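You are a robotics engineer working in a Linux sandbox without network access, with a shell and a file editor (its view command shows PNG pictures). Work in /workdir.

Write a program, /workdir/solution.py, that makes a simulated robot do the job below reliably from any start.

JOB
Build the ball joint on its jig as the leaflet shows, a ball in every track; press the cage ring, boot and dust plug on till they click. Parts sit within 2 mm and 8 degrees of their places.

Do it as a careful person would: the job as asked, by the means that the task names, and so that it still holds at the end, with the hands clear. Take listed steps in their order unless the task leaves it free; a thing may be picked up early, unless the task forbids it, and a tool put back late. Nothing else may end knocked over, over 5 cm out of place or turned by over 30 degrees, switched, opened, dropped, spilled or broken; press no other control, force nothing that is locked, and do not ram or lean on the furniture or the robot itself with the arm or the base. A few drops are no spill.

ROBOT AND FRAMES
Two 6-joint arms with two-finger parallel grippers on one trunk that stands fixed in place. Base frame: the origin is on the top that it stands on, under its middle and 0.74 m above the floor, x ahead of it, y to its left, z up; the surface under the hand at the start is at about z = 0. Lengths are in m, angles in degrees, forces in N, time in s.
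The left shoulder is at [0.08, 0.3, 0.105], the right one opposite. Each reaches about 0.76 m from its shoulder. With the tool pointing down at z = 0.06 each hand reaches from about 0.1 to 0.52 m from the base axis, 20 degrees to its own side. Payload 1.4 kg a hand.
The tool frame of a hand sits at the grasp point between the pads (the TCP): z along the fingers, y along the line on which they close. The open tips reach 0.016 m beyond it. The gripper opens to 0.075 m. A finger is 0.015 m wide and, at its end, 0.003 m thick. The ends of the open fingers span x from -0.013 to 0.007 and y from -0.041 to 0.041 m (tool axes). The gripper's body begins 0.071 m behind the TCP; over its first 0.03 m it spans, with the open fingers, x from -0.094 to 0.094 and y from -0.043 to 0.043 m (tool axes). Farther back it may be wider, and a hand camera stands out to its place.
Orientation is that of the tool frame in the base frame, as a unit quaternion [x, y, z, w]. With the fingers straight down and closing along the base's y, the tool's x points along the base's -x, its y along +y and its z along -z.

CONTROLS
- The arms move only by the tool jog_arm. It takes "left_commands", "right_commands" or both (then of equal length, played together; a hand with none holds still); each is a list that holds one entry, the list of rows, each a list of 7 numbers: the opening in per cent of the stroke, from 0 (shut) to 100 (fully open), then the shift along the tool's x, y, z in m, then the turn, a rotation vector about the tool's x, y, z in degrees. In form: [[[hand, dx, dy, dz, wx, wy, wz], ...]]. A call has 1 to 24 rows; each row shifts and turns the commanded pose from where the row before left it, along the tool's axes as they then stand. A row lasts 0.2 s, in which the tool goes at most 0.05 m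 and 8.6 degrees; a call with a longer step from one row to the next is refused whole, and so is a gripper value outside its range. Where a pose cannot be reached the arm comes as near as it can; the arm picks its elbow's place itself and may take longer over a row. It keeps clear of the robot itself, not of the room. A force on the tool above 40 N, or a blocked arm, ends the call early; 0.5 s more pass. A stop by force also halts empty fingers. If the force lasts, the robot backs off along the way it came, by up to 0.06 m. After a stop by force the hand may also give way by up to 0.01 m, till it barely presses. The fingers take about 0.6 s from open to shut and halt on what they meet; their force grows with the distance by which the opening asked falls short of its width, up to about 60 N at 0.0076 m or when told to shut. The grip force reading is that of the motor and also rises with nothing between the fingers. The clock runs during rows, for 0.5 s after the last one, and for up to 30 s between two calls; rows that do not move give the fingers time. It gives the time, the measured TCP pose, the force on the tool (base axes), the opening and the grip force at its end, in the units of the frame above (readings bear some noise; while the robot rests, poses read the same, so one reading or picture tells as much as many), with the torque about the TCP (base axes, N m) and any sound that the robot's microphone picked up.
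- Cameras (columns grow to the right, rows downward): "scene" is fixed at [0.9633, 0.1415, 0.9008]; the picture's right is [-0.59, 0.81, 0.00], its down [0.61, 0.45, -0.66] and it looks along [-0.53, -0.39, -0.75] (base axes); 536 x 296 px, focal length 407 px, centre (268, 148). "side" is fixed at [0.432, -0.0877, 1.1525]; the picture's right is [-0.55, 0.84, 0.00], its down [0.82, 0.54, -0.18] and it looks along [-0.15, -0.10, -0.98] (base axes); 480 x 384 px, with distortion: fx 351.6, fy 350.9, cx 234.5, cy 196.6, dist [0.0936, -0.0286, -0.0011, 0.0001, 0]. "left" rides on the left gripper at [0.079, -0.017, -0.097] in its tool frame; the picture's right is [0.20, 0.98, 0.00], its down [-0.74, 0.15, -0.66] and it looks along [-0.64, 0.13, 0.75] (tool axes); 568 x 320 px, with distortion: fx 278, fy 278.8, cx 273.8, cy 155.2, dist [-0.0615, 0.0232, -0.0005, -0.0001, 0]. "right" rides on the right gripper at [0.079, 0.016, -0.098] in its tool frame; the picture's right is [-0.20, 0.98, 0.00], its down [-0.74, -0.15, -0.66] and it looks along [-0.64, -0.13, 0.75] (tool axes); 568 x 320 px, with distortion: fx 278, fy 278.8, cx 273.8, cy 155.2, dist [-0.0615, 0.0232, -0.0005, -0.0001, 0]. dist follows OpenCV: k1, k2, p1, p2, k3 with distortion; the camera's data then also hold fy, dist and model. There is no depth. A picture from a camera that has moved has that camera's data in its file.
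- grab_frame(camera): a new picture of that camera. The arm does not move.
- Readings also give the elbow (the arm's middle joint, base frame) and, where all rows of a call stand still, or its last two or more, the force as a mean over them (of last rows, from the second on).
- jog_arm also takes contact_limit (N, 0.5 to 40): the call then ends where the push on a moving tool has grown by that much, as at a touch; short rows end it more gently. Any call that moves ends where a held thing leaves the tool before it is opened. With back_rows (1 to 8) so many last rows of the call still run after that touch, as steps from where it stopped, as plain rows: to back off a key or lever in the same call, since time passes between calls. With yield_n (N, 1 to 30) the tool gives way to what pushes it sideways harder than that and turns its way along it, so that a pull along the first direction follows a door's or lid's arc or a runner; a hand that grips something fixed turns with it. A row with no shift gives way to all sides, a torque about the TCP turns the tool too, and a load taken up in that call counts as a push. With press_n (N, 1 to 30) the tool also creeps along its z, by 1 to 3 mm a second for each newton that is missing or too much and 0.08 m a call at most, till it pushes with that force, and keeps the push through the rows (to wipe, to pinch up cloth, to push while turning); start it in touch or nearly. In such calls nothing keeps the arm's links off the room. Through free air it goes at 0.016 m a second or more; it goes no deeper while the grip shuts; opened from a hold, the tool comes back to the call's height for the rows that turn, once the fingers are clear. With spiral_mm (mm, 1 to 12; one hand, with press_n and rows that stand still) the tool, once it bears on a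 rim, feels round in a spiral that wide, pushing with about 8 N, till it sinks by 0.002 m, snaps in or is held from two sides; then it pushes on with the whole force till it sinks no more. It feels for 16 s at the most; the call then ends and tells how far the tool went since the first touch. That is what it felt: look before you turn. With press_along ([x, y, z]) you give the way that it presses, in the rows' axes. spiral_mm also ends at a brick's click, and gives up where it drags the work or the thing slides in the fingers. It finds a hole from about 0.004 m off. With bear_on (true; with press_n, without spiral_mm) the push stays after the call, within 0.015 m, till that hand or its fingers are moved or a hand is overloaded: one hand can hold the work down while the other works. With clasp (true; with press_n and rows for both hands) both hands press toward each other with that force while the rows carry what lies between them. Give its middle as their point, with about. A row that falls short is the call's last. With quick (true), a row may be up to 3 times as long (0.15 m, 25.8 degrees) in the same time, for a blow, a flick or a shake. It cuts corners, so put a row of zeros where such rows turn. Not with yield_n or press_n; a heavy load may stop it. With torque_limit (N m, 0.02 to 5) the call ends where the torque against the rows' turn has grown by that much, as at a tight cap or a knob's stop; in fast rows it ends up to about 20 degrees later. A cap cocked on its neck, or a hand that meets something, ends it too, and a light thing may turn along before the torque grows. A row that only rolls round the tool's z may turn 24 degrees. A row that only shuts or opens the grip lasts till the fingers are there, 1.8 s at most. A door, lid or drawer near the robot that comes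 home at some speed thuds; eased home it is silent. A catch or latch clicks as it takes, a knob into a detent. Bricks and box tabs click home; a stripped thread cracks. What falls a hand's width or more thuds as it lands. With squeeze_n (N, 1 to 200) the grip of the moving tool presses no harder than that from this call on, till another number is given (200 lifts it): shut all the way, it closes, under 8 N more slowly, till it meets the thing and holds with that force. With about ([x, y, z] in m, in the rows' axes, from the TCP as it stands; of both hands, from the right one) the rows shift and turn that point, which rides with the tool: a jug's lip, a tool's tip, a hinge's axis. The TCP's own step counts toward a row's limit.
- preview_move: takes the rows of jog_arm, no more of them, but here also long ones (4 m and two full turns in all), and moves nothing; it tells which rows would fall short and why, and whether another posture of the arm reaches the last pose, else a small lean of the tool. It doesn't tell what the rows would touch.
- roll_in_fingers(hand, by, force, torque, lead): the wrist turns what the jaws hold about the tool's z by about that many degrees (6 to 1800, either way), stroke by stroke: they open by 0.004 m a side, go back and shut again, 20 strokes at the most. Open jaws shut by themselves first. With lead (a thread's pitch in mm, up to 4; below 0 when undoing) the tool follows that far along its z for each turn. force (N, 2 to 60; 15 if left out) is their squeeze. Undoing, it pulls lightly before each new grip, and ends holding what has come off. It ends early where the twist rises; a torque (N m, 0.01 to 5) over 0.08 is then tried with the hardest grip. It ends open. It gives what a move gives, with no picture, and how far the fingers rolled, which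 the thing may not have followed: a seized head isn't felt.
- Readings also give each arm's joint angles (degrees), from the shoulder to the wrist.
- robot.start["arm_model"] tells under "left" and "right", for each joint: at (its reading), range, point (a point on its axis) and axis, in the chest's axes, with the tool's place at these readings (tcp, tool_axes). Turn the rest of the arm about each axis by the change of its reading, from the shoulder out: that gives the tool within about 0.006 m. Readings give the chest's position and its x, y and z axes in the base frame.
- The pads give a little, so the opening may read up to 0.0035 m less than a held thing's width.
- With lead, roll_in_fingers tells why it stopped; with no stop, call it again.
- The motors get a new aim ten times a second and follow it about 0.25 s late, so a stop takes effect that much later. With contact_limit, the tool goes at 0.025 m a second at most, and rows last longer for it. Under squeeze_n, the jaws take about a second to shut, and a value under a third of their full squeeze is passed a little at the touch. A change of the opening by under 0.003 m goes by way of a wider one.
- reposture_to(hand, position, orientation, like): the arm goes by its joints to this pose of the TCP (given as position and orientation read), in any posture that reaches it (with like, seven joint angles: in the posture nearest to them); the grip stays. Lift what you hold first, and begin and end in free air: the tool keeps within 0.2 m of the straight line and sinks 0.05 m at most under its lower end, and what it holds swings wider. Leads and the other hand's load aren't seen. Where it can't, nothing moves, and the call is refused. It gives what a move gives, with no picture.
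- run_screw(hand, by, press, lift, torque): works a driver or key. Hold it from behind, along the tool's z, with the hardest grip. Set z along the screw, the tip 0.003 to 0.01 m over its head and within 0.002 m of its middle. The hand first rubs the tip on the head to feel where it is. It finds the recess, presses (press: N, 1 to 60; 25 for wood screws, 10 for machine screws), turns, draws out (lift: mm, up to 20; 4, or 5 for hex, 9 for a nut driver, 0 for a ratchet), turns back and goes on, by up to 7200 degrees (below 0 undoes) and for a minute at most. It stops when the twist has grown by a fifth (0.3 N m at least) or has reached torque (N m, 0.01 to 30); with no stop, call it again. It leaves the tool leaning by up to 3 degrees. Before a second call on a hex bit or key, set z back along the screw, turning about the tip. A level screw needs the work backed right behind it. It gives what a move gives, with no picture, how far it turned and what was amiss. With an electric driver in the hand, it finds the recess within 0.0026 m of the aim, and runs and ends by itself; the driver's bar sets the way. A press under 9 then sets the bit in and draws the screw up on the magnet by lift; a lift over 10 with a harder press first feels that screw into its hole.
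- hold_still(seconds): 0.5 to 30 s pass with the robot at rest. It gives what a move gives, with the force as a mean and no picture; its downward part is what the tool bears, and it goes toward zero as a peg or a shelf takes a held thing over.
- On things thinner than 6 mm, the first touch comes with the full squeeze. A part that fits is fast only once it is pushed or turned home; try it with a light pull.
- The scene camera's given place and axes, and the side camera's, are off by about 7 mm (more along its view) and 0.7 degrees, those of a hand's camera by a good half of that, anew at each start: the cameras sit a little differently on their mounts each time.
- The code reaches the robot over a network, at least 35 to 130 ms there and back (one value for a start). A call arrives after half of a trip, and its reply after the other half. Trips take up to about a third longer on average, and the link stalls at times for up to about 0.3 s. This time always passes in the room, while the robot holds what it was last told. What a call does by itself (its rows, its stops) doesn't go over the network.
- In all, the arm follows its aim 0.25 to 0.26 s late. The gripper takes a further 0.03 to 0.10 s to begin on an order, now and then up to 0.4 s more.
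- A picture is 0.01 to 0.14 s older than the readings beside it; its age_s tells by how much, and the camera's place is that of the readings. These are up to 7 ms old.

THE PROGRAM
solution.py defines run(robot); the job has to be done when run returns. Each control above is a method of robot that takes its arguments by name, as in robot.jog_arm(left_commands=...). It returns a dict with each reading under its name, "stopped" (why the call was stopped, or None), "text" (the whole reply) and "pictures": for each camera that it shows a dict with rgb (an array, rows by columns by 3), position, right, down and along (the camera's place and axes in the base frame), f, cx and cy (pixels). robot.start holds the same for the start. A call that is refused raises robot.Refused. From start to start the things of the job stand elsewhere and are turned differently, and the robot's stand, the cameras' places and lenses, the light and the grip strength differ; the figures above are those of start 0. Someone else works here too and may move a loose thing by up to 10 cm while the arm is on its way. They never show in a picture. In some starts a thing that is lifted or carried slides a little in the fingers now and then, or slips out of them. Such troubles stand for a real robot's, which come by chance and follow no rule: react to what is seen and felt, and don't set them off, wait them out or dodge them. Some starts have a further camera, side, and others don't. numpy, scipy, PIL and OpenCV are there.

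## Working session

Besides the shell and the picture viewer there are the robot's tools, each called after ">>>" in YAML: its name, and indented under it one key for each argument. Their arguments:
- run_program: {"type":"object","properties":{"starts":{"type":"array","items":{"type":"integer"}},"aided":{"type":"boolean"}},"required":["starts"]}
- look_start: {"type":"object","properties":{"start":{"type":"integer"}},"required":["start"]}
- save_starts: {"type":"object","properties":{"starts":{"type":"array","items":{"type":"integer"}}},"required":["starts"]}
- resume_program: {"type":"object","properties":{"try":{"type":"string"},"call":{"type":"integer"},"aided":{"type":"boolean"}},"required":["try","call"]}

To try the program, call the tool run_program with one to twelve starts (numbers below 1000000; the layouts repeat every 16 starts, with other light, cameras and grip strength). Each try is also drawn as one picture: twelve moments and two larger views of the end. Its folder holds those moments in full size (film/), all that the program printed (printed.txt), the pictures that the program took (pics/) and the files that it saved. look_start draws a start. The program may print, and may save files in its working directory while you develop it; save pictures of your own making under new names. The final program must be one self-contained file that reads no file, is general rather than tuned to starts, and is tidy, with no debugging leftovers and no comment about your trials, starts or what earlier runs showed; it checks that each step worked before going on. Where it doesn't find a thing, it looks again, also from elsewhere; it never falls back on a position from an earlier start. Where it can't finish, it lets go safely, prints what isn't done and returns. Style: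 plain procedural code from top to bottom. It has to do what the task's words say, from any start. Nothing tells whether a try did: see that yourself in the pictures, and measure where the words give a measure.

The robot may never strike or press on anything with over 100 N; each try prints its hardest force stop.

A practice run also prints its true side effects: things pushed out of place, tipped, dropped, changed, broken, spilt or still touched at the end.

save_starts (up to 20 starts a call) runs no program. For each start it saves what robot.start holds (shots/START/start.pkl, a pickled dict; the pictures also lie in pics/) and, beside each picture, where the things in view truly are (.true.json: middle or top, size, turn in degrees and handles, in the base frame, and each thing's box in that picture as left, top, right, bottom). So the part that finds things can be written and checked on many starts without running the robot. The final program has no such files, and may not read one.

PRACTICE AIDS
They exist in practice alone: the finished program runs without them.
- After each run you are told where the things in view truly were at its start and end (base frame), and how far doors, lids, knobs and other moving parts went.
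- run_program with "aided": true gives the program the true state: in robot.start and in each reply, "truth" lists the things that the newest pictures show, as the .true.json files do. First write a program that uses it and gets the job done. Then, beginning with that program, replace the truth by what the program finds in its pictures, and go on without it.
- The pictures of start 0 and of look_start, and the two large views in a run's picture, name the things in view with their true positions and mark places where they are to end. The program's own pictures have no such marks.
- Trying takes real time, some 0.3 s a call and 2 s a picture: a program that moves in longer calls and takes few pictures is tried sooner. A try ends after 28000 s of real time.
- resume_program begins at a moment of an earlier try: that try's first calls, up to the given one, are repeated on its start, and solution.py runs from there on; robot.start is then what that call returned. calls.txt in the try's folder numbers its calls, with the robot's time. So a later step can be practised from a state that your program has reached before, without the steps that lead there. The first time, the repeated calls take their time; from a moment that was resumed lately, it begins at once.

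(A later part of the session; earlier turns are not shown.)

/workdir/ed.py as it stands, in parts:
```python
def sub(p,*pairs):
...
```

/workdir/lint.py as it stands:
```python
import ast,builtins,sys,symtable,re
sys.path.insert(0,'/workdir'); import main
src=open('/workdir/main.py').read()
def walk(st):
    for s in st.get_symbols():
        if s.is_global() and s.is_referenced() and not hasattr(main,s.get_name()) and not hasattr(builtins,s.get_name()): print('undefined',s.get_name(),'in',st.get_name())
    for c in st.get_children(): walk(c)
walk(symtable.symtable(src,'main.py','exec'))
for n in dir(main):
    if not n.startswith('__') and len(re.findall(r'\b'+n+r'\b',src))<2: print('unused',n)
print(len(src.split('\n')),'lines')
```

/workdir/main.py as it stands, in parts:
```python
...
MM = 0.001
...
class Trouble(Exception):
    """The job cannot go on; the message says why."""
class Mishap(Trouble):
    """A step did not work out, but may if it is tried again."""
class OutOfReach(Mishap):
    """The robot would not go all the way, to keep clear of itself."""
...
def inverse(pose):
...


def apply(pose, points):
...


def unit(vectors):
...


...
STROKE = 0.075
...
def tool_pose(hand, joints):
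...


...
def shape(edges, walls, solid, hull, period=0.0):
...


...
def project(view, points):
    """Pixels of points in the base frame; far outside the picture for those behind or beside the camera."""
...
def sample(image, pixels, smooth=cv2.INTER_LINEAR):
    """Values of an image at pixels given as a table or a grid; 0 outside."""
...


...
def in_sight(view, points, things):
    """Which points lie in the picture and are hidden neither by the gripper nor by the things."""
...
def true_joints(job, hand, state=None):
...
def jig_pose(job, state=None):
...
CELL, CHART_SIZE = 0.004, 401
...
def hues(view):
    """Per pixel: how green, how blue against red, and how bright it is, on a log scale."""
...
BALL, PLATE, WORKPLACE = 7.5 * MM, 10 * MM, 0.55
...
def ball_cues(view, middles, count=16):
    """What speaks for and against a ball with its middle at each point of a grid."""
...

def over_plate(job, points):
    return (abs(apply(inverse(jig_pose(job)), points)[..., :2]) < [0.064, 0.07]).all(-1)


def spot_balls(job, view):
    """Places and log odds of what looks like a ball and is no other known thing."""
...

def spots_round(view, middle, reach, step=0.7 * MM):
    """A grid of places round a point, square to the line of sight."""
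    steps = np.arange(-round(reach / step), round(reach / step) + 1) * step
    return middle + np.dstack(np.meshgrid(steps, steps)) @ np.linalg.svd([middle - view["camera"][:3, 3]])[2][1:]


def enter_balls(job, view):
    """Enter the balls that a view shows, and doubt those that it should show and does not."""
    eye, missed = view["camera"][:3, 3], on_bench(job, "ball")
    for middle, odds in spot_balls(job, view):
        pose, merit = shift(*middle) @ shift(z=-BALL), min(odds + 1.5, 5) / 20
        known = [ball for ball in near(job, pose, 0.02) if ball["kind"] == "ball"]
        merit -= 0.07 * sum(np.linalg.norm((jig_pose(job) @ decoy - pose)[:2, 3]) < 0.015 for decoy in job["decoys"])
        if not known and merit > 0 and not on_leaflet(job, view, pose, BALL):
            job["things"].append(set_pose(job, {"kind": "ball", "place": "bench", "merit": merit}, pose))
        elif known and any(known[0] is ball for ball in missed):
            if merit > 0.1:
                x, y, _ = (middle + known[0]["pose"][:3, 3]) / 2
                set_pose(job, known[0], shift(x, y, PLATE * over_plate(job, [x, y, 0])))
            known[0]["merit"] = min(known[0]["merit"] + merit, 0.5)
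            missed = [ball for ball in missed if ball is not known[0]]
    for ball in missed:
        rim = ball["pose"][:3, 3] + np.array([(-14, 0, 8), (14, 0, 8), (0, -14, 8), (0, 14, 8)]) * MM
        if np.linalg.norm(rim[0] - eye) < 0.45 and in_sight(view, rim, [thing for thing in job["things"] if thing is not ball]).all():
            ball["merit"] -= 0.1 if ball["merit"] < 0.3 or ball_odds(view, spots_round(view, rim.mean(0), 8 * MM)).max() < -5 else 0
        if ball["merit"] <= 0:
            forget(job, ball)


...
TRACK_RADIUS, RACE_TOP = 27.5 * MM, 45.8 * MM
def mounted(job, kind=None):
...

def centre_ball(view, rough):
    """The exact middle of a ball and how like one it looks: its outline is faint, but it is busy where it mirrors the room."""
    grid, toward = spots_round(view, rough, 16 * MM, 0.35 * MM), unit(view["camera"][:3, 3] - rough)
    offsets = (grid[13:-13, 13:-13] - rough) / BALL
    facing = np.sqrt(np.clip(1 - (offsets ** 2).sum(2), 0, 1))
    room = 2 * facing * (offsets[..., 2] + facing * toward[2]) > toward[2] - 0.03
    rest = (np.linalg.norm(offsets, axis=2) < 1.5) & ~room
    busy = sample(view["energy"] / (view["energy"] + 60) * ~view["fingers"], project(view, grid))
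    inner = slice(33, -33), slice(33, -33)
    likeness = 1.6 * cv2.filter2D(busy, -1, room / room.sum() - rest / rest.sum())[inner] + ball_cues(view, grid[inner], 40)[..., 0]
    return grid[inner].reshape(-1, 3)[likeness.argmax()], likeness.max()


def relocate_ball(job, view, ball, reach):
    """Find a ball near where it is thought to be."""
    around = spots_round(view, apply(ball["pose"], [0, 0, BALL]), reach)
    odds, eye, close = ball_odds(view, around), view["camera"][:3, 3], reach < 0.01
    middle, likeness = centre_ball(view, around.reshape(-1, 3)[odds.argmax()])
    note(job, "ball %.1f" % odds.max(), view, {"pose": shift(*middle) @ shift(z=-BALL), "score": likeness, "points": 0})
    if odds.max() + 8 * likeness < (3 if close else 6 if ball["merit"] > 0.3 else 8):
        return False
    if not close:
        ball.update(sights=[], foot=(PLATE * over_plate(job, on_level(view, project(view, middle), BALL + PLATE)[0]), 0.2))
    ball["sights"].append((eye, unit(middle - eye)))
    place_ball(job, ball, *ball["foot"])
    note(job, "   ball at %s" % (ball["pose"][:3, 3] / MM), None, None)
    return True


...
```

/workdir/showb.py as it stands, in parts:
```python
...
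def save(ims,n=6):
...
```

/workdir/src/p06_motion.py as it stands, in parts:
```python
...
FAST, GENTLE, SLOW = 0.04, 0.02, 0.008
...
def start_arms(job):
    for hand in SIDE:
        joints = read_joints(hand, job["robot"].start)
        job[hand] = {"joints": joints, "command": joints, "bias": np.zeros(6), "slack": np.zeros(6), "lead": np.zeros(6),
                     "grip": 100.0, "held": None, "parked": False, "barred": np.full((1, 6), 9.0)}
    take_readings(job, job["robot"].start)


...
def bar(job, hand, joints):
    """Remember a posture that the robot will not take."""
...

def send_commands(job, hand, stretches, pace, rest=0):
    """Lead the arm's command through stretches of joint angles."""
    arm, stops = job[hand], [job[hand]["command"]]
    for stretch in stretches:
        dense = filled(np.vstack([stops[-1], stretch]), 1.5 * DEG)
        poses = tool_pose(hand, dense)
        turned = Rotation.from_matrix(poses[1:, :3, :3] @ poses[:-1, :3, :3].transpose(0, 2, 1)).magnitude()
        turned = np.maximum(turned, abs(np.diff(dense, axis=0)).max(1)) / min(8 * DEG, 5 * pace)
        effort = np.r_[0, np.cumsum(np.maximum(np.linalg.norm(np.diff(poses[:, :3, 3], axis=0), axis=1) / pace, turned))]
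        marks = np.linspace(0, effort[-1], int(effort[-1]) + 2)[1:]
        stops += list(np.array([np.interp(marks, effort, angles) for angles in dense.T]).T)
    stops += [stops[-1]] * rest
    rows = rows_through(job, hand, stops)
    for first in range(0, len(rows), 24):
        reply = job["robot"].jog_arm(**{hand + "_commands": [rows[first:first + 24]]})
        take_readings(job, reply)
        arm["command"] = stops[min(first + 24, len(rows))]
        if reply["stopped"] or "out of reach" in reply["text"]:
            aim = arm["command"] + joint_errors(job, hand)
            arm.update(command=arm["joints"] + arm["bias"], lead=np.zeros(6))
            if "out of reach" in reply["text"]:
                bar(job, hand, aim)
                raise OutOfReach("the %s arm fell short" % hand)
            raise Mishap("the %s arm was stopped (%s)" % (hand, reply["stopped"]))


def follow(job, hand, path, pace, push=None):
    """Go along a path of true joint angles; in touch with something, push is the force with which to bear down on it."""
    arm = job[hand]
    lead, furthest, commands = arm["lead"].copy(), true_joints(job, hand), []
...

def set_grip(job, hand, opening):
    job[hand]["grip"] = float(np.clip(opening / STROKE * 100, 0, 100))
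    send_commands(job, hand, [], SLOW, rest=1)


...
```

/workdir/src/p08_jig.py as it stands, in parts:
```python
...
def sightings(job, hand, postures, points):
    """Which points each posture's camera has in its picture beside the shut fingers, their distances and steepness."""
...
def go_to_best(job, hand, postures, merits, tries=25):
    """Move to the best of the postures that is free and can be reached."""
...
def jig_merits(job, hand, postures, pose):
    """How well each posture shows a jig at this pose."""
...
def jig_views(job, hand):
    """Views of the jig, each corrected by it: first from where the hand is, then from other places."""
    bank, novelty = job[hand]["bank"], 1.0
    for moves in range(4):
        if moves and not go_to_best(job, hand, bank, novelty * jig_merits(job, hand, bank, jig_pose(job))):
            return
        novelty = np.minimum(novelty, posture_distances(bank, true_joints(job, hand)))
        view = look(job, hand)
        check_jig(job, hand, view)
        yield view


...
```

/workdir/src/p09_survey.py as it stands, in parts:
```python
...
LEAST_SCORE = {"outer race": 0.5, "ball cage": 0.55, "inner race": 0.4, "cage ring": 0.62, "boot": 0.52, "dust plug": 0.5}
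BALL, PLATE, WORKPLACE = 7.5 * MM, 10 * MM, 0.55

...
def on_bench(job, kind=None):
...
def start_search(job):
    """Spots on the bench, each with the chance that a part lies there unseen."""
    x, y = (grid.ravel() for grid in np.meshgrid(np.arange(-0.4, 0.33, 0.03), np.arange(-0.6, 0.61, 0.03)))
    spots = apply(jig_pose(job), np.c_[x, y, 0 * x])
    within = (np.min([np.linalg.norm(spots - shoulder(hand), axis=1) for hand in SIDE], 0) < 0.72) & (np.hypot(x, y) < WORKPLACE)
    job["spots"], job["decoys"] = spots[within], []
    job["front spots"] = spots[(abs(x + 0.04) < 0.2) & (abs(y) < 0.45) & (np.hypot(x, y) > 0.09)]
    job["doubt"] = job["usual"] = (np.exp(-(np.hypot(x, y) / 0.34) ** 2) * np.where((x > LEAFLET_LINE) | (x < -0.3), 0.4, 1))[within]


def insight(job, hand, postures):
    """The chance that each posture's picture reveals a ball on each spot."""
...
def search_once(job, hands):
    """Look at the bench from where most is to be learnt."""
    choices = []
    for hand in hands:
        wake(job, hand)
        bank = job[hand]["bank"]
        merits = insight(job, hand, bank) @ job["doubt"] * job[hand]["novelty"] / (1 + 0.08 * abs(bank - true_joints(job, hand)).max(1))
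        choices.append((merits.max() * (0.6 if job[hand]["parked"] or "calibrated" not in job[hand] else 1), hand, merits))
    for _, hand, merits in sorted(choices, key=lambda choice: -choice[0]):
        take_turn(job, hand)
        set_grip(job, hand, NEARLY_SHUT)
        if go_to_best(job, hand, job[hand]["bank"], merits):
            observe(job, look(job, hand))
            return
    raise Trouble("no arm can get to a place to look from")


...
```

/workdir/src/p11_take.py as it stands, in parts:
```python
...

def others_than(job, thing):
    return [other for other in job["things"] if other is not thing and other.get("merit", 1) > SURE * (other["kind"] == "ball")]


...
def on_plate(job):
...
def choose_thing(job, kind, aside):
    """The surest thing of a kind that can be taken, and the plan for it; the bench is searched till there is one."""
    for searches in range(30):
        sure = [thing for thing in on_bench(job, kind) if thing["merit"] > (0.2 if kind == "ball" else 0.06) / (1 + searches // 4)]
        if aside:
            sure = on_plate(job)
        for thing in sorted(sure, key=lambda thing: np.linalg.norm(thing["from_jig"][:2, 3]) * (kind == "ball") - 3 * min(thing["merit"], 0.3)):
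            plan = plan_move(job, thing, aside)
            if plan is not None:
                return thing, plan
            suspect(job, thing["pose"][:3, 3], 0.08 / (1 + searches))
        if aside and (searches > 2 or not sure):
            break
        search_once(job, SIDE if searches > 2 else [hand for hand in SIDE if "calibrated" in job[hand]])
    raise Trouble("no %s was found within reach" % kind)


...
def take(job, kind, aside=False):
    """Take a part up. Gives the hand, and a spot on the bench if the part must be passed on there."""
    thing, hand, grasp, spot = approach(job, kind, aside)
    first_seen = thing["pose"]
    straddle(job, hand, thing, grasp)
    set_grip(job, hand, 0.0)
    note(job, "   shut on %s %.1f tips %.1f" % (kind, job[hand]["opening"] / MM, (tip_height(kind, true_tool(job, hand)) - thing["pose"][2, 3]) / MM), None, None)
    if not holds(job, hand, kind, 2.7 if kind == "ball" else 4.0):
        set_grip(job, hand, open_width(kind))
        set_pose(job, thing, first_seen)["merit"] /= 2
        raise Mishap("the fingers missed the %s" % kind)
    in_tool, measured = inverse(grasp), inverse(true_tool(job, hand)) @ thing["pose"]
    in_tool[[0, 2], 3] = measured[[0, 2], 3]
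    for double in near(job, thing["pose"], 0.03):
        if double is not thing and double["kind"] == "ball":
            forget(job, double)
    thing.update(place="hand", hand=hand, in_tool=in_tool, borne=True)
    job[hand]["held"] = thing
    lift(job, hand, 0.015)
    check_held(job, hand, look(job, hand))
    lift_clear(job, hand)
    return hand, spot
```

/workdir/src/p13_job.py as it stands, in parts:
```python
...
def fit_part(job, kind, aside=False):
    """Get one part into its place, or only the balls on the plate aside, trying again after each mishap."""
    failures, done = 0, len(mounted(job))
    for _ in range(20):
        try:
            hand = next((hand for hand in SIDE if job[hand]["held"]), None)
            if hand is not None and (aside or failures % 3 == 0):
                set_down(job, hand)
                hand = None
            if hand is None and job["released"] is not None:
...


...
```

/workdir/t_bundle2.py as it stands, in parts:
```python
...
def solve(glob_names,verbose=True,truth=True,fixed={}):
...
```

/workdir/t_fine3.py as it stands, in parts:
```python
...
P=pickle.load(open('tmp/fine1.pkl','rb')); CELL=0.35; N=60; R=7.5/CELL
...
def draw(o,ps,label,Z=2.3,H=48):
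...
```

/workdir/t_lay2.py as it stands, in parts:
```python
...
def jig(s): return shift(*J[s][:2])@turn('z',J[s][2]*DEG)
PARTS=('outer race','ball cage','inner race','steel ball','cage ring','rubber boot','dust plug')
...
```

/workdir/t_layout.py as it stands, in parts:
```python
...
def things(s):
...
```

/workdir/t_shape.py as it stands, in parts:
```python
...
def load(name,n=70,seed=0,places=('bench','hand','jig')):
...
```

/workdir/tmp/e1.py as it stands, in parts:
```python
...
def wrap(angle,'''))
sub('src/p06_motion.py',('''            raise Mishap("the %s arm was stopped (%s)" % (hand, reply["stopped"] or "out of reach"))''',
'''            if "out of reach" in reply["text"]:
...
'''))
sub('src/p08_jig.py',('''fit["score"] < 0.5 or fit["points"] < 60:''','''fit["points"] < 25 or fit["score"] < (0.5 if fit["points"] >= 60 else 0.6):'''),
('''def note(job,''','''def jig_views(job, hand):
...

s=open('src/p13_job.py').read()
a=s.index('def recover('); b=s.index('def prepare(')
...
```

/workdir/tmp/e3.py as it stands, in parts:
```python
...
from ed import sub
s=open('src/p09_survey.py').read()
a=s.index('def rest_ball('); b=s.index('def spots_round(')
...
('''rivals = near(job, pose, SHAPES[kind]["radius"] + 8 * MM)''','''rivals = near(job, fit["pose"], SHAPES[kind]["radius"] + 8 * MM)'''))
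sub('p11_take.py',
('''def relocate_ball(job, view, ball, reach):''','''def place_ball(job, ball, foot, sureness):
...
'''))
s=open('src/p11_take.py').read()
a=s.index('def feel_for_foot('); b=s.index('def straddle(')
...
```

View /workdir/tmp/m1.png

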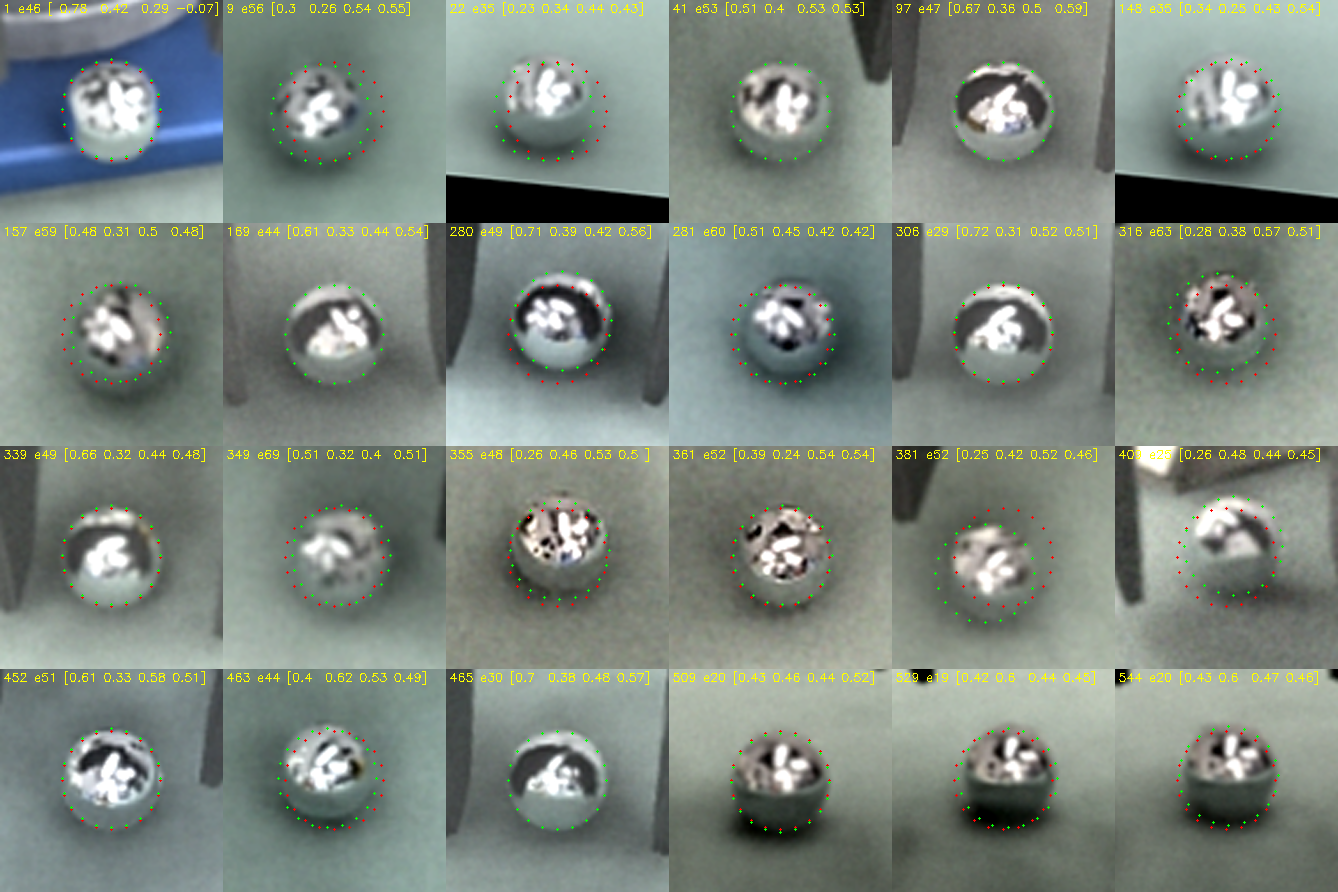

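```bash
cd /workdir && cat > t_fine6.py <<'E'
from t_fine3 import *
X=pickle.load(open('tmp/fine5.pkl','rb')); np.set_printoptions(precision=2,suppress=True)
true=X[:,5]<12
print('true',true.sum(),np.percentile(X[true,1],[0,1,5,25,50]),np.percentile(X[true,0]+8*X[true,1],[0,1,2,5,25,50]))
print('false',(~true).sum(),np.sort(X[~true,1]),np.sort(X[~true,0]+8*X[~true,1]))
t=np.where(true)[0]; f=np.where(~true)[0]; s=X[:,0]+8*X[:,1]
ks=list(t[np.argsort(s[t])[:18]])+list(f[np.argsort(-s[f])[:12]])
save([draw(P[k],[np.zeros(2),X[k,3:5]*[1,-1]/CELL],'%d %.1f %.2f d%.0f'%(k,X[k,0],X[k,1],X[k,5])) for k in ks])
E
python3 t_fine6.py
```

```text
true 502 [0.58 0.87 0.93 1.13 1.27] [-1.54  3.41  6.05  7.97 12.48 15.73]
false 68 [0.01 0.02 0.03 0.04 0.05 0.06 0.09 0.12 0.15 0.15 0.15 0.16 0.16 0.16 0.17 0.18 0.18 0.19 0.19 0.22 0.25 0.26 0.27 0.28 0.28 0.29 0.3  0.3  0.3  0.3  0.31 0.32 0.32 0.34 0.36 0.38 0.38 0.4  0.4  0.4  0.41 0.41 0.41
 0.41 0.41 0.42 0.43 0.45 0.45 0.46 0.46 0.47 0.49 0.51 0.52 0.55 0.56 0.56 0.56 0.56 0.59 0.63 0.67 0.71 0.72 0.84 1.04 1.2 ] [-7.72 -7.25 -6.28 -6.2  -5.75 -5.68 -5.54 -5.28 -5.21 -5.08 -4.86 -4.61 -4.6  -4.54 -4.31 -4.2  -4.07 -3.97 -3.81 -3.78 -3.6  -3.45 -3.15 -3.04 -2.98 -2.98 -2.9  -2.58 -2.49 -2.16 -2.09 -2.08 -2.   -1.8  -1.76 -1.75
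 -1.74 -1.73 -1.35 -1.25 -1.04 -0.96 -0.5  -0.1   0.43  0.47  0.64  0.75  0.82  0.86  0.95  1.49  1.54  1.87  2.16  2.21  2.23  2.29  2.38  2.4   2.47  3.13  3.17  3.61  3.76  4.29  4.9  12.35]
```

View /workdir/tmp/m1.png

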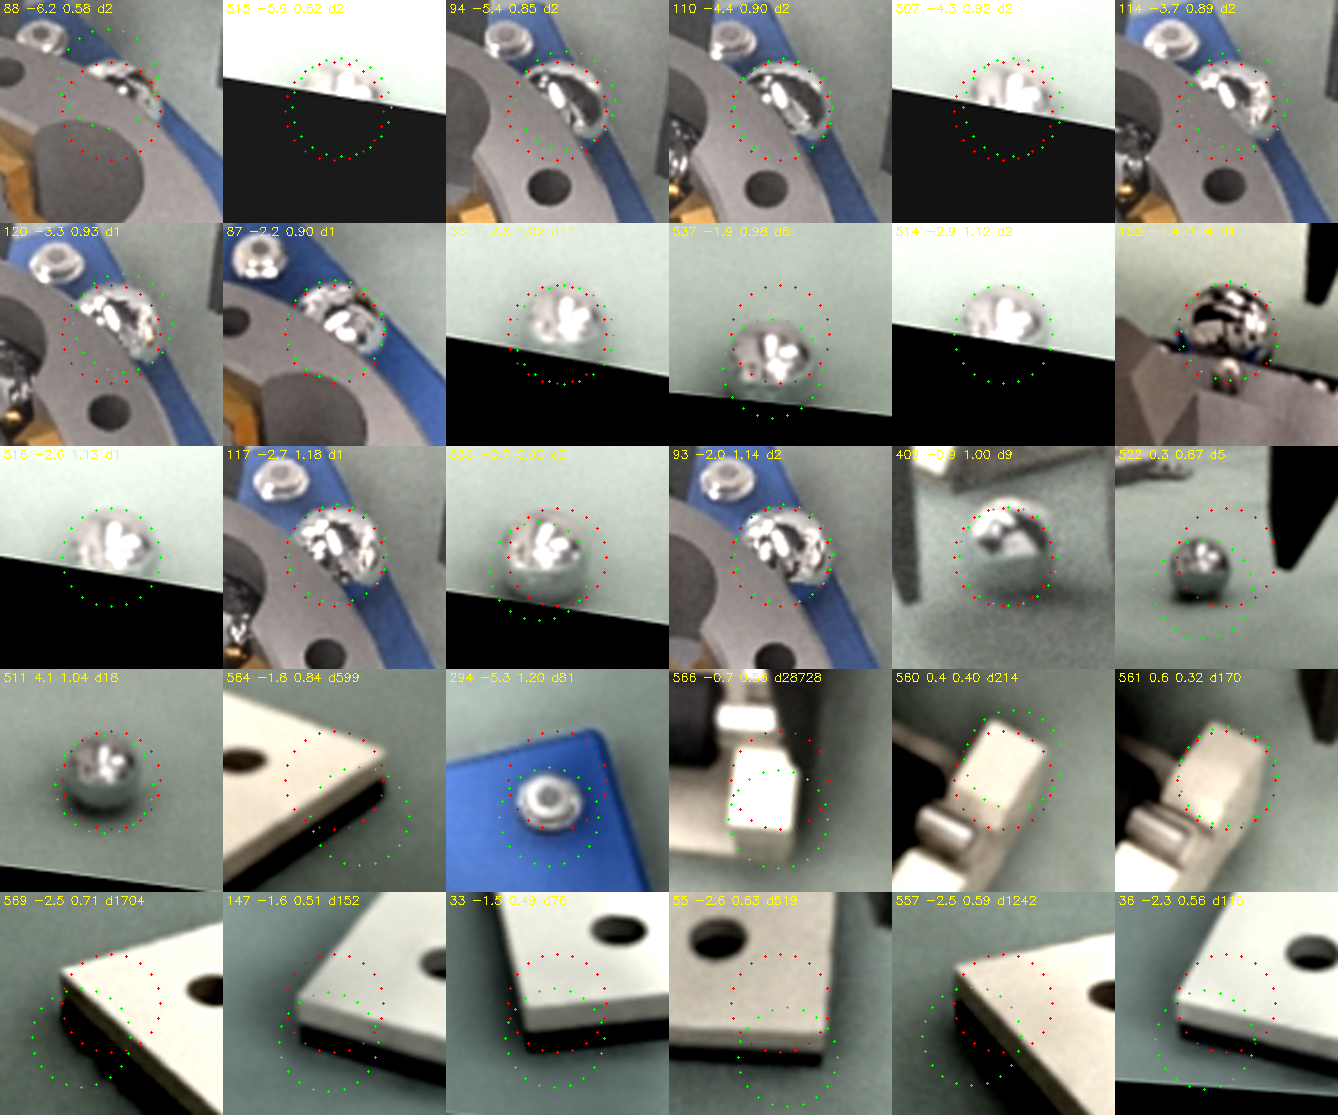

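```bash
cd /workdir && python3 - <<'E'
from ed import sub
s=open('src/p11_take.py').read()
a=s.index('def centre_ball'); b=s.index('def relocate_ball')
open('src/p11_take.py','w').write(s[:a]+s[b:])
sub('p09_survey.py',('def over_plate(job, points):','''def spots_round(view, middle, reach, step=0.7 * MM):
    """A grid of places round a point, square to the line of sight."""
    steps = np.arange(-round(reach / step), round(reach / step) + 1) * step
    return middle + np.dstack(np.meshgrid(steps, steps)) @ np.linalg.svd([middle - view["camera"][:3, 3]])[2][1:]


def centre_ball(job, view, rough):
    """The exact middle of a ball and how like one it looks: its outline is faint, but it is busy where it mirrors the room."""
    grid, toward = spots_round(view, rough, 16 * MM, 0.35 * MM), unit(view["camera"][:3, 3] - rough)
    offsets, inner = (grid[13:-13, 13:-13] - rough) / BALL, (slice(33, -33),) * 2
    facing = np.sqrt(np.clip(1 - (offsets ** 2).sum(2), 0, 1))
    room = 2 * facing * (offsets[..., 2] + facing * toward[2]) > toward[2] - 0.03
    rest = (np.linalg.norm(offsets, axis=2) < 1.5) & ~room
    parts = [thing for thing in mounted(job) if thing["kind"] != "ball" and over_plate(job, rough)]
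    seen = np.float32(in_sight(view, (grid + BALL * toward).reshape(-1, 3), parts).reshape(grid.shape[:2]))
    busy = sample(view["energy"] / (view["energy"] + 60), project(view, grid)) * seen
    inside, outside = (cv2.filter2D(busy, -1, area / area.sum()) / np.maximum(cv2.filter2D(seen, -1, area / area.sum()), 0.7) for area in (room, rest))
    likeness = 1.6 * (inside - outside)[inner] + ball_cues(view, grid[inner], 40)[..., 0]
    return grid[inner].reshape(-1, 3)[likeness.argmax()], likeness.max()


def over_plate(job, points):'''),('''def spots_round(view, middle, reach, step=0.7 * MM):
    """A grid of places round a point, square to the line of sight."""
    steps = np.arange(-round(reach / step), round(reach / step) + 1) * step
    return middle + np.dstack(np.meshgrid(steps, steps)) @ np.linalg.svd([middle - view["camera"][:3, 3]])[2][1:]


def enter_balls''','def enter_balls'))
sub('p11_take.py',('centre_ball(view, around','centre_ball(job, view, around'),('''    if odds.max() + 8 * likeness < (3 if close else 6 if ball["merit"] > 0.3 else 8):''','''    if likeness < 0.75 or odds.max() + 8 * likeness < (3 if close else 5):'''))
E
./build.sh; python3 lint.py; grep -n "def jig_pose" -A5 src/p05*.py; cat > t_fine7.py <<'E'
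import pickle,glob,sys,numpy as np,main as M,dev,cv2,time,t_lay2
from main import *
out=[]
for d in sorted(glob.glob('runs/019_*')+glob.glob('runs/02[01]_*')+glob.glob('runs/018_start0')+glob.glob('runs/018_start14')+glob.glob('runs/017_start[36]')):
    N=pickle.load(open(d+'/notes.pkl','rb')); s=int(d.split('start')[1])%16; n=0
    for i,(w,v,f) in enumerate(N):
        if not w.startswith('observe'): continue
        n+=1
        if n>25: break
        v=dev.fat(v,M); v['hues']=hues(v)-np.float32(v['bench'])
        job={'things':v['things']}; M.jig_pose=lambda job,J=v['jig']:J
        G=v['jig']@inverse(t_lay2.jig(s)); T=np.array([apply(G,t['centre']) for t in v['truth'] if t['name']=='steel ball']+[(9,9,9)])
        for p,o in spot_balls(job,v):
            if o<-1.5: continue
            m,l=centre_ball(job,v,p); px=project(v,m); dist=np.linalg.norm(p-v['camera'][:3,3])
            dd=np.linalg.norm(project(v,T)-px,axis=1).min()*dist/278
            out.append((d,i,o,l,dist,dd,np.linalg.norm((p-v['jig'][:3,3])[:2]),cv2.resize(cv2.getRectSubPix(v['rgb'],(41,41),(float(px[0]),float(px[1]))),None,fx=3,fy=3,interpolation=cv2.INTER_CUBIC)[::-1,::-1].copy()))
pickle.dump(out,open('tmp/fine7.pkl','wb')); print(len(out))
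E
time python3 t_fine7.py
```

```text
undefined x in top
undefined y in top
undefined rim in top
2289 lines
45:def jig_pose(job, state=None):
46-    x, y, heading = (job["state"] if state is None else state)[JIG_PLACE]
47-    return shift(x, y) @ turn("z", heading)
48-
49-
50-def let_drift(job, hand, travel):
788
real	1m24.680s
user	2m7.986s
sys	0m7.177s
```

```bash
cd /workdir && cat > t_fine8.py <<'E'
import pickle,numpy as np,cv2
from showb import save
np.set_printoptions(precision=2,suppress=True,linewidth=200)
O=pickle.load(open('tmp/fine7.pkl','rb')); X=np.array([o[2:7] for o in O]); y=X[:,3]<.016
print(y.sum(),(~y).sum())
for lo,hi in ((0,.25),(.25,.35),(.35,.45),(.45,.6)):
    m=(X[:,2]>lo)&(X[:,2]<=hi)
    print(lo,hi,(m&y).sum(),(m&~y).sum(),'T l',np.percentile(X[m&y,1],[0,2,10,50]),'F l',np.percentile(X[m&~y,1],[50,75,90,100]),'T o',np.percentile(X[m&y,0],[2,10,50]),'F o',np.percentile(X[m&~y,0],[50,90,100]))
A=np.c_[X[:,0],X[:,1],X[:,2],np.ones(len(X))]; w=np.zeros(4)
for _ in range(50):
    p=1/(1+np.exp(-A@w)); w+=np.linalg.solve(A.T@(A*(p*(1-p))[:,None])+.01*np.eye(4),A.T@(y-p)-.01*w)
print(w); s=A@w
for name,sc in (('odds',X[:,0]),('comb',s),('o+8l',X[:,0]+8*X[:,1])):
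    print(name,[(round(float(t),1),round(float((sc[y]>t).mean()),2),int((sc[~y]>t).sum())) for t in np.percentile(sc[~y],[50,75,90,95,98,100])])
t=np.where(y)[0]; f=np.where(~y)[0]; ims=[]
for k in list(t[np.argsort(s[t])[:20]])+list(f[np.argsort(-s[f])[:40]]):
    im=O[k][7].copy(); cv2.putText(im,'%.1f %.2f %.2f'%tuple(X[k,:3]),(2,10),0,.38,(255,255,0),1); cv2.putText(im,'%s r%.2f'%(O[k][0][5:].replace('_start','/'),X[k,4]),(2,118),0,.38,(255,255,0),1); ims.append(im)
save(ims,10)
E
python3 t_fine8.py
```

```text
417 371
0 0.25 46 26 T l [0.69 0.71 0.81 1.14] F l [0.69 0.8  0.88 1.14] T o [0.07 1.59 4.67] F o [-1.1   0.18  5.23]
0.25 0.35 188 107 T l [0.56 0.61 0.71 0.96] F l [0.82 0.91 1.02 1.19] T o [-0.74  0.75  4.49] F o [-0.89  1.21  7.17]
0.35 0.45 127 98 T l [0.56 0.65 0.77 0.92] F l [0.71 0.89 1.   1.54] T o [-0.53  1.19  5.39] F o [-0.76  1.42  5.89]
0.45 0.6 56 140 T l [0.62 0.66 0.84 0.99] F l [0.71 0.87 1.05 1.5 ] T o [1.48 3.75 6.76] F o [-0.59  0.97  7.26]
[ 0.96 -0.42 -9.78  2.29]
odds [(-0.7, 0.99, 185), (0.1, 0.96, 93), (1.1, 0.89, 37), (3.0, 0.78, 19), (5.2, 0.47, 8), (7.3, 0.1, 0)]
comb [(-2.5, 0.99, 185), (-1.6, 0.97, 93), (-0.4, 0.92, 37), (0.9, 0.83, 19), (3.1, 0.57, 8), (5.6, 0.06, 0)]
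o+8l [(5.4, 0.96, 185), (7.0, 0.92, 93), (8.9, 0.84, 37), (11.6, 0.67, 19), (12.8, 0.49, 8), (16.1, 0.09, 0)]
```

View /workdir/tmp/m1.png

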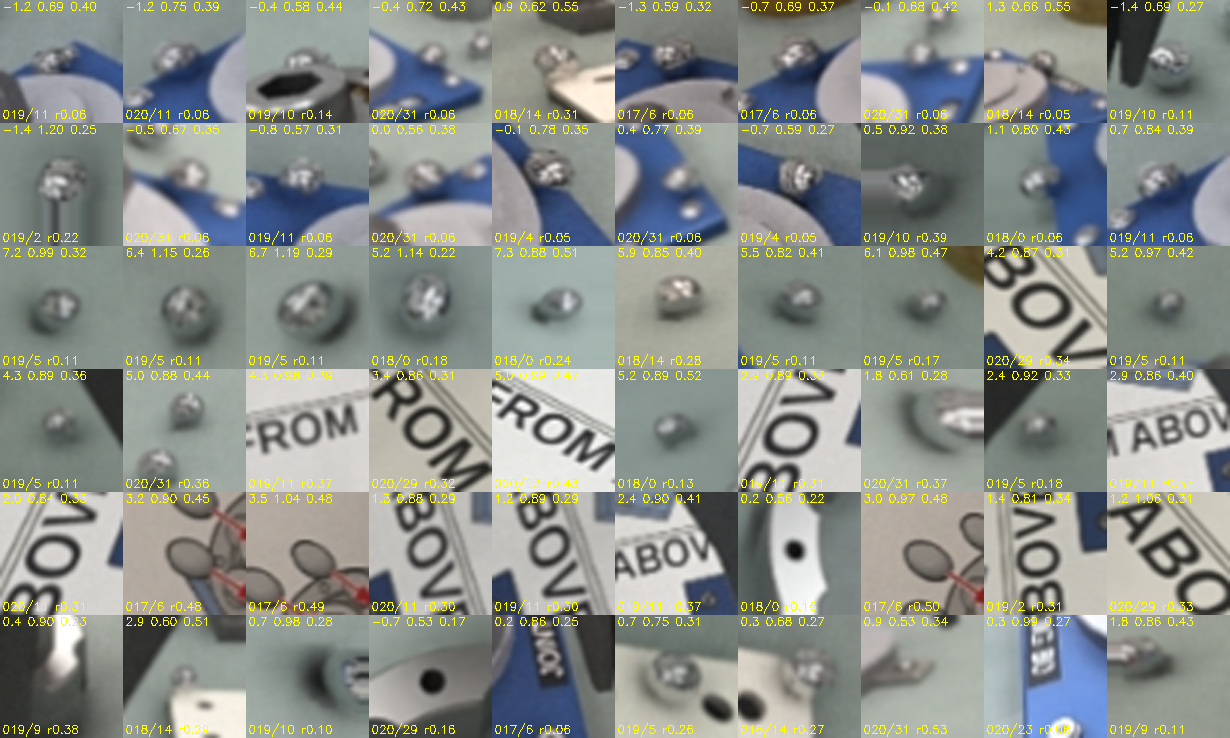

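```bash
cd /workdir && python3 - <<'E'
from ed import sub
sub('p06_motion.py',('def send_commands(job, hand, stretches, pace, rest=0):','def send_commands(job, hand, stretches, pace, rest=0, **options):'),
('[rows[first:first + 24]]})','[rows[first:first + 24]]}, **options)'),
('''            raise Mishap("the %s arm was stopped (%s)" % (hand, reply["stopped"]))''','''            raise Mishap("the %s arm was stopped (%s)" % (hand, reply["stopped"]))'''),
('''def set_grip(job, hand, opening):
    job[hand]["grip"] = float(np.clip(opening / STROKE * 100, 0, 100))
    send_commands(job, hand, [], SLOW, rest=1)''','''def set_grip(job, hand, opening, squeeze=200.0):
    job[hand]["grip"] = float(np.clip(opening / STROKE * 100, 0, 100))
    send_commands(job, hand, [], SLOW, rest=1, squeeze_n=squeeze)'''))
sub('p11_take.py',('''    set_grip(job, hand, 0.0)
''','''    set_grip(job, hand, 0.0, BALL_SQUEEZE if kind == "ball" else 200.0)
'''),('''def others_than(''','''BALL_SQUEEZE = 15.0  # N; a ball that is caught askew would shoot away from a harder grip


def others_than('''))
sub('p08_jig.py',('''    bank, novelty = job[hand]["bank"], 1.0
    for moves in range(4):
        if moves and not go_to_best(job, hand, bank, novelty * jig_merits(job, hand, bank, jig_pose(job))):''','''    bank, novelty = job[hand]["bank"], 1.0
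    steep = sightings(job, hand, bank, apply(jig_pose(job), [[0, 0, RACE_TOP]]))[2][:, 0] ** 6
    for moves in range(4):
        if moves and not go_to_best(job, hand, bank, novelty * steep * jig_merits(job, hand, bank, jig_pose(job))):'''))
E
grep -h "stopped (" runs/0{17,18,19,20,21}_*/out.txt | sort | uniq -c; grep -l "stopped (" runs/0{17,18,19,20,21}_*/out.txt; cat sm.py; python3 - <<'E'
import sys; sys.path.insert(0,'/workdir')
from t_lay2 import *
for s in range(16):
    T=[t for t in things(s) if t['name'] in PARTS]; P=np.array([t['centre'][:2] for t in T]); L=apply(inverse(jig(s)),np.c_[P,0*P[:,0]])
    print(s,'base x %.2f..%.2f y %.2f..%.2f'%(P[:,0].min(),P[:,0].max(),P[:,1].min(),P[:,1].max()),'jig x %.2f..%.2f y %.2f..%.2f'%(L[:,0].min(),L[:,0].max(),L[:,1].min(),L[:,1].max()))
E
```

```text
      3 trying again: the left arm was stopped (out of reach)
      1 trying again: the left arm was stopped (stopped in row 15 (left hand): the arm was blocked; the commanded pose is now the measured one)
      1 trying again: the left arm was stopped (stopped in row 2 (left hand): the arm was blocked (forearm on something outside); the commanded pose is now the measured one)
      1 trying again: the left arm was stopped (stopped in row 2 (left hand): the arm was blocked; the commanded pose is now the measured one)
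      2 trying again: the left arm was stopped (stopped in row 3 (left hand): the arm was blocked (forearm on something outside); the commanded pose is now the measured one)
      1 trying again: the left arm was stopped (stopped in row 3 (left hand): the arm was blocked; the commanded pose is now the measured one)
      1 trying again: the left arm was stopped (stopped in row 3 (left hand): the held thing left the tool; the commanded pose is now the measured one)
      1 trying again: the right arm was stopped (out of reach)
      1 trying again: the right arm was stopped (stopped in row 4 (right hand): the held thing left the tool; the commanded pose is now the measured one)
runs/017_start3/out.txt
runs/019_start10/out.txt
runs/019_start11/out.txt
runs/019_start4/out.txt
runs/020_start29/out.txt
runs/021_start31/out.txt
"""sm.py RUN : short summary of each start of a run"""
import sys,glob,re
for d in sorted(glob.glob('/workdir/runs/%s_*'%sys.argv[1]),key=lambda d:int(d.split('start')[-1])):
    t=open(d+'/out.txt').read().split('\n'); out=[]; last=''
    for l in t:
        if l.startswith('SNAP'): w=l.split(); last='%s@%s'%(' '.join(w[2:-2]),w[1])
        elif l.startswith('trying') or l.startswith('the ') or l.startswith('main.') or 'Error' in l or l.startswith('DONE') or l.startswith('stopped') or l.startswith('missing') and '[]' not in l:
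            m=last+': '+l.replace('trying again: ','')[:110]
            if out and out[-1][0]==m: out[-1][1]+=1
            else: out.append([m,1])
    print(d.split('/')[-1],' | '.join(m+(' x%d'%n if n>1 else '') for m,n in out))
0 base x 0.10..0.64 y -0.19..0.09 jig x -0.18..0.11 y -0.31..0.23
1 base x 0.14..0.58 y -0.49..0.06 jig x -0.18..0.16 y -0.30..0.27
2 base x 0.14..0.56 y -0.10..0.57 jig x -0.15..0.27 y -0.37..0.30
3 base x -0.06..0.49 y 0.05..0.44 jig x -0.18..0.16 y -0.34..0.26
4 base x -0.01..0.46 y -0.27..0.10 jig x -0.17..0.16 y -0.20..0.31
5 base x 0.11..0.41 y 0.02..0.56 jig x -0.17..0.13 y -0.25..0.29
6 base x 0.12..0.43 y -0.17..0.47 jig x -0.16..0.15 y -0.34..0.30
7 base x 0.13..0.45 y -0.02..0.52 jig x -0.15..0.17 y -0.29..0.24
8 base x 0.12..0.64 y -0.24..0.14 jig x -0.22..0.16 y -0.31..0.21
9 base x 0.13..0.46 y -0.11..0.45 jig x -0.15..0.17 y -0.28..0.28
10 base x 0.10..0.52 y -0.27..0.33 jig x -0.18..0.24 y -0.34..0.26
11 base x 0.09..0.49 y -0.12..0.31 jig x -0.20..0.21 y -0.29..0.14
12 base x 0.12..0.48 y -0.22..0.26 jig x -0.16..0.20 y -0.29..0.19
13 base x 0.07..0.45 y -0.12..0.47 jig x -0.21..0.17 y -0.30..0.30
14 base x 0.01..0.48 y -0.55..0.04 jig x -0.17..0.15 y -0.36..0.24
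15 base x 0.13..0.67 y -0.25..0.13 jig x -0.23..0.15 y -0.34..0.20
```

```bash
cd /workdir && python3 - <<'E'
from ed import sub
sub('p09_survey.py',('BALL, PLATE, WORKPLACE = 7.5 * MM, 10 * MM, 0.55','BALL, PLATE, WORKPLACE = 7.5 * MM, 10 * MM, 0.5'),
('''        merits = insight(job, hand, bank) @ job["doubt"] * job[hand]["novelty"] / (1 + 0.08 * abs(bank - true_joints(job, hand)).max(1))
''','''        merits = insight(job, hand, bank) @ job["doubt"] * job[hand]["novelty"] / (1 + 0.08 * abs(bank - true_joints(job, hand)).max(1))
        merits *= np.linalg.norm((tool_pose(hand, bank) - jig_pose(job))[:, :2, 3], axis=1) < WORKPLACE - 0.05
'''),
('''    """Look at the bench from where most is to be learnt."""
    choices = []
''','''    """Look at the bench from where most is to be learnt."""
    choices = []
    job["searches"] += 1
'''),
('''job["spots"], job["decoys"] = spots[within], []''','''job["spots"], job["decoys"], job["searches"] = spots[within], [], 0'''))
sub('p11_take.py',('''    for searches in range(30):
        sure = [thing for thing in on_bench(job, kind) if thing["merit"] > (0.2 if kind == "ball" else 0.06) / (1 + searches // 4)]
        if aside:
            sure = on_plate(job)
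''','''    for searches in range(MOST_SEARCHES + 1):
        least = (0.2 if kind == "ball" else 0.06) / (1 + searches // 4)
        sure = on_plate(job) if aside else [thing for thing in on_bench(job, kind) if thing["merit"] > least]
'''),('''        if aside and (searches > 2 or not sure):
''','''        if aside and (searches > 2 or not sure) or job["searches"] > MOST_SEARCHES:
'''),('''BALL_SQUEEZE = 15.0''','''MOST_SEARCHES = 36  # looks over the bench for any one part
BALL_SQUEEZE = 15.0'''))
sub('p13_job.py',('''    failures, done = 0, len(mounted(job))
''','''    failures, done, job["searches"] = 0, len(mounted(job)), 0
'''))
sub('p06_motion.py',('''                raise OutOfReach("the %s arm fell short" % hand)
''','''                raise OutOfReach("the %s arm fell short" % hand)
            if "blocked" in reply["stopped"]:
                bar(job, hand, aim)
                arm["blocks"] += 1
                if arm["blocks"] == 4:
                    raise Trouble("the %s arm keeps running into something" % hand)
'''),('''"parked": False, "barred"''','''"parked": False, "blocks": 0, "barred"'''))
E
./build.sh; python3 lint.py
```

```text
undefined x in top
undefined y in top
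undefined rim in top
2300 lines
```

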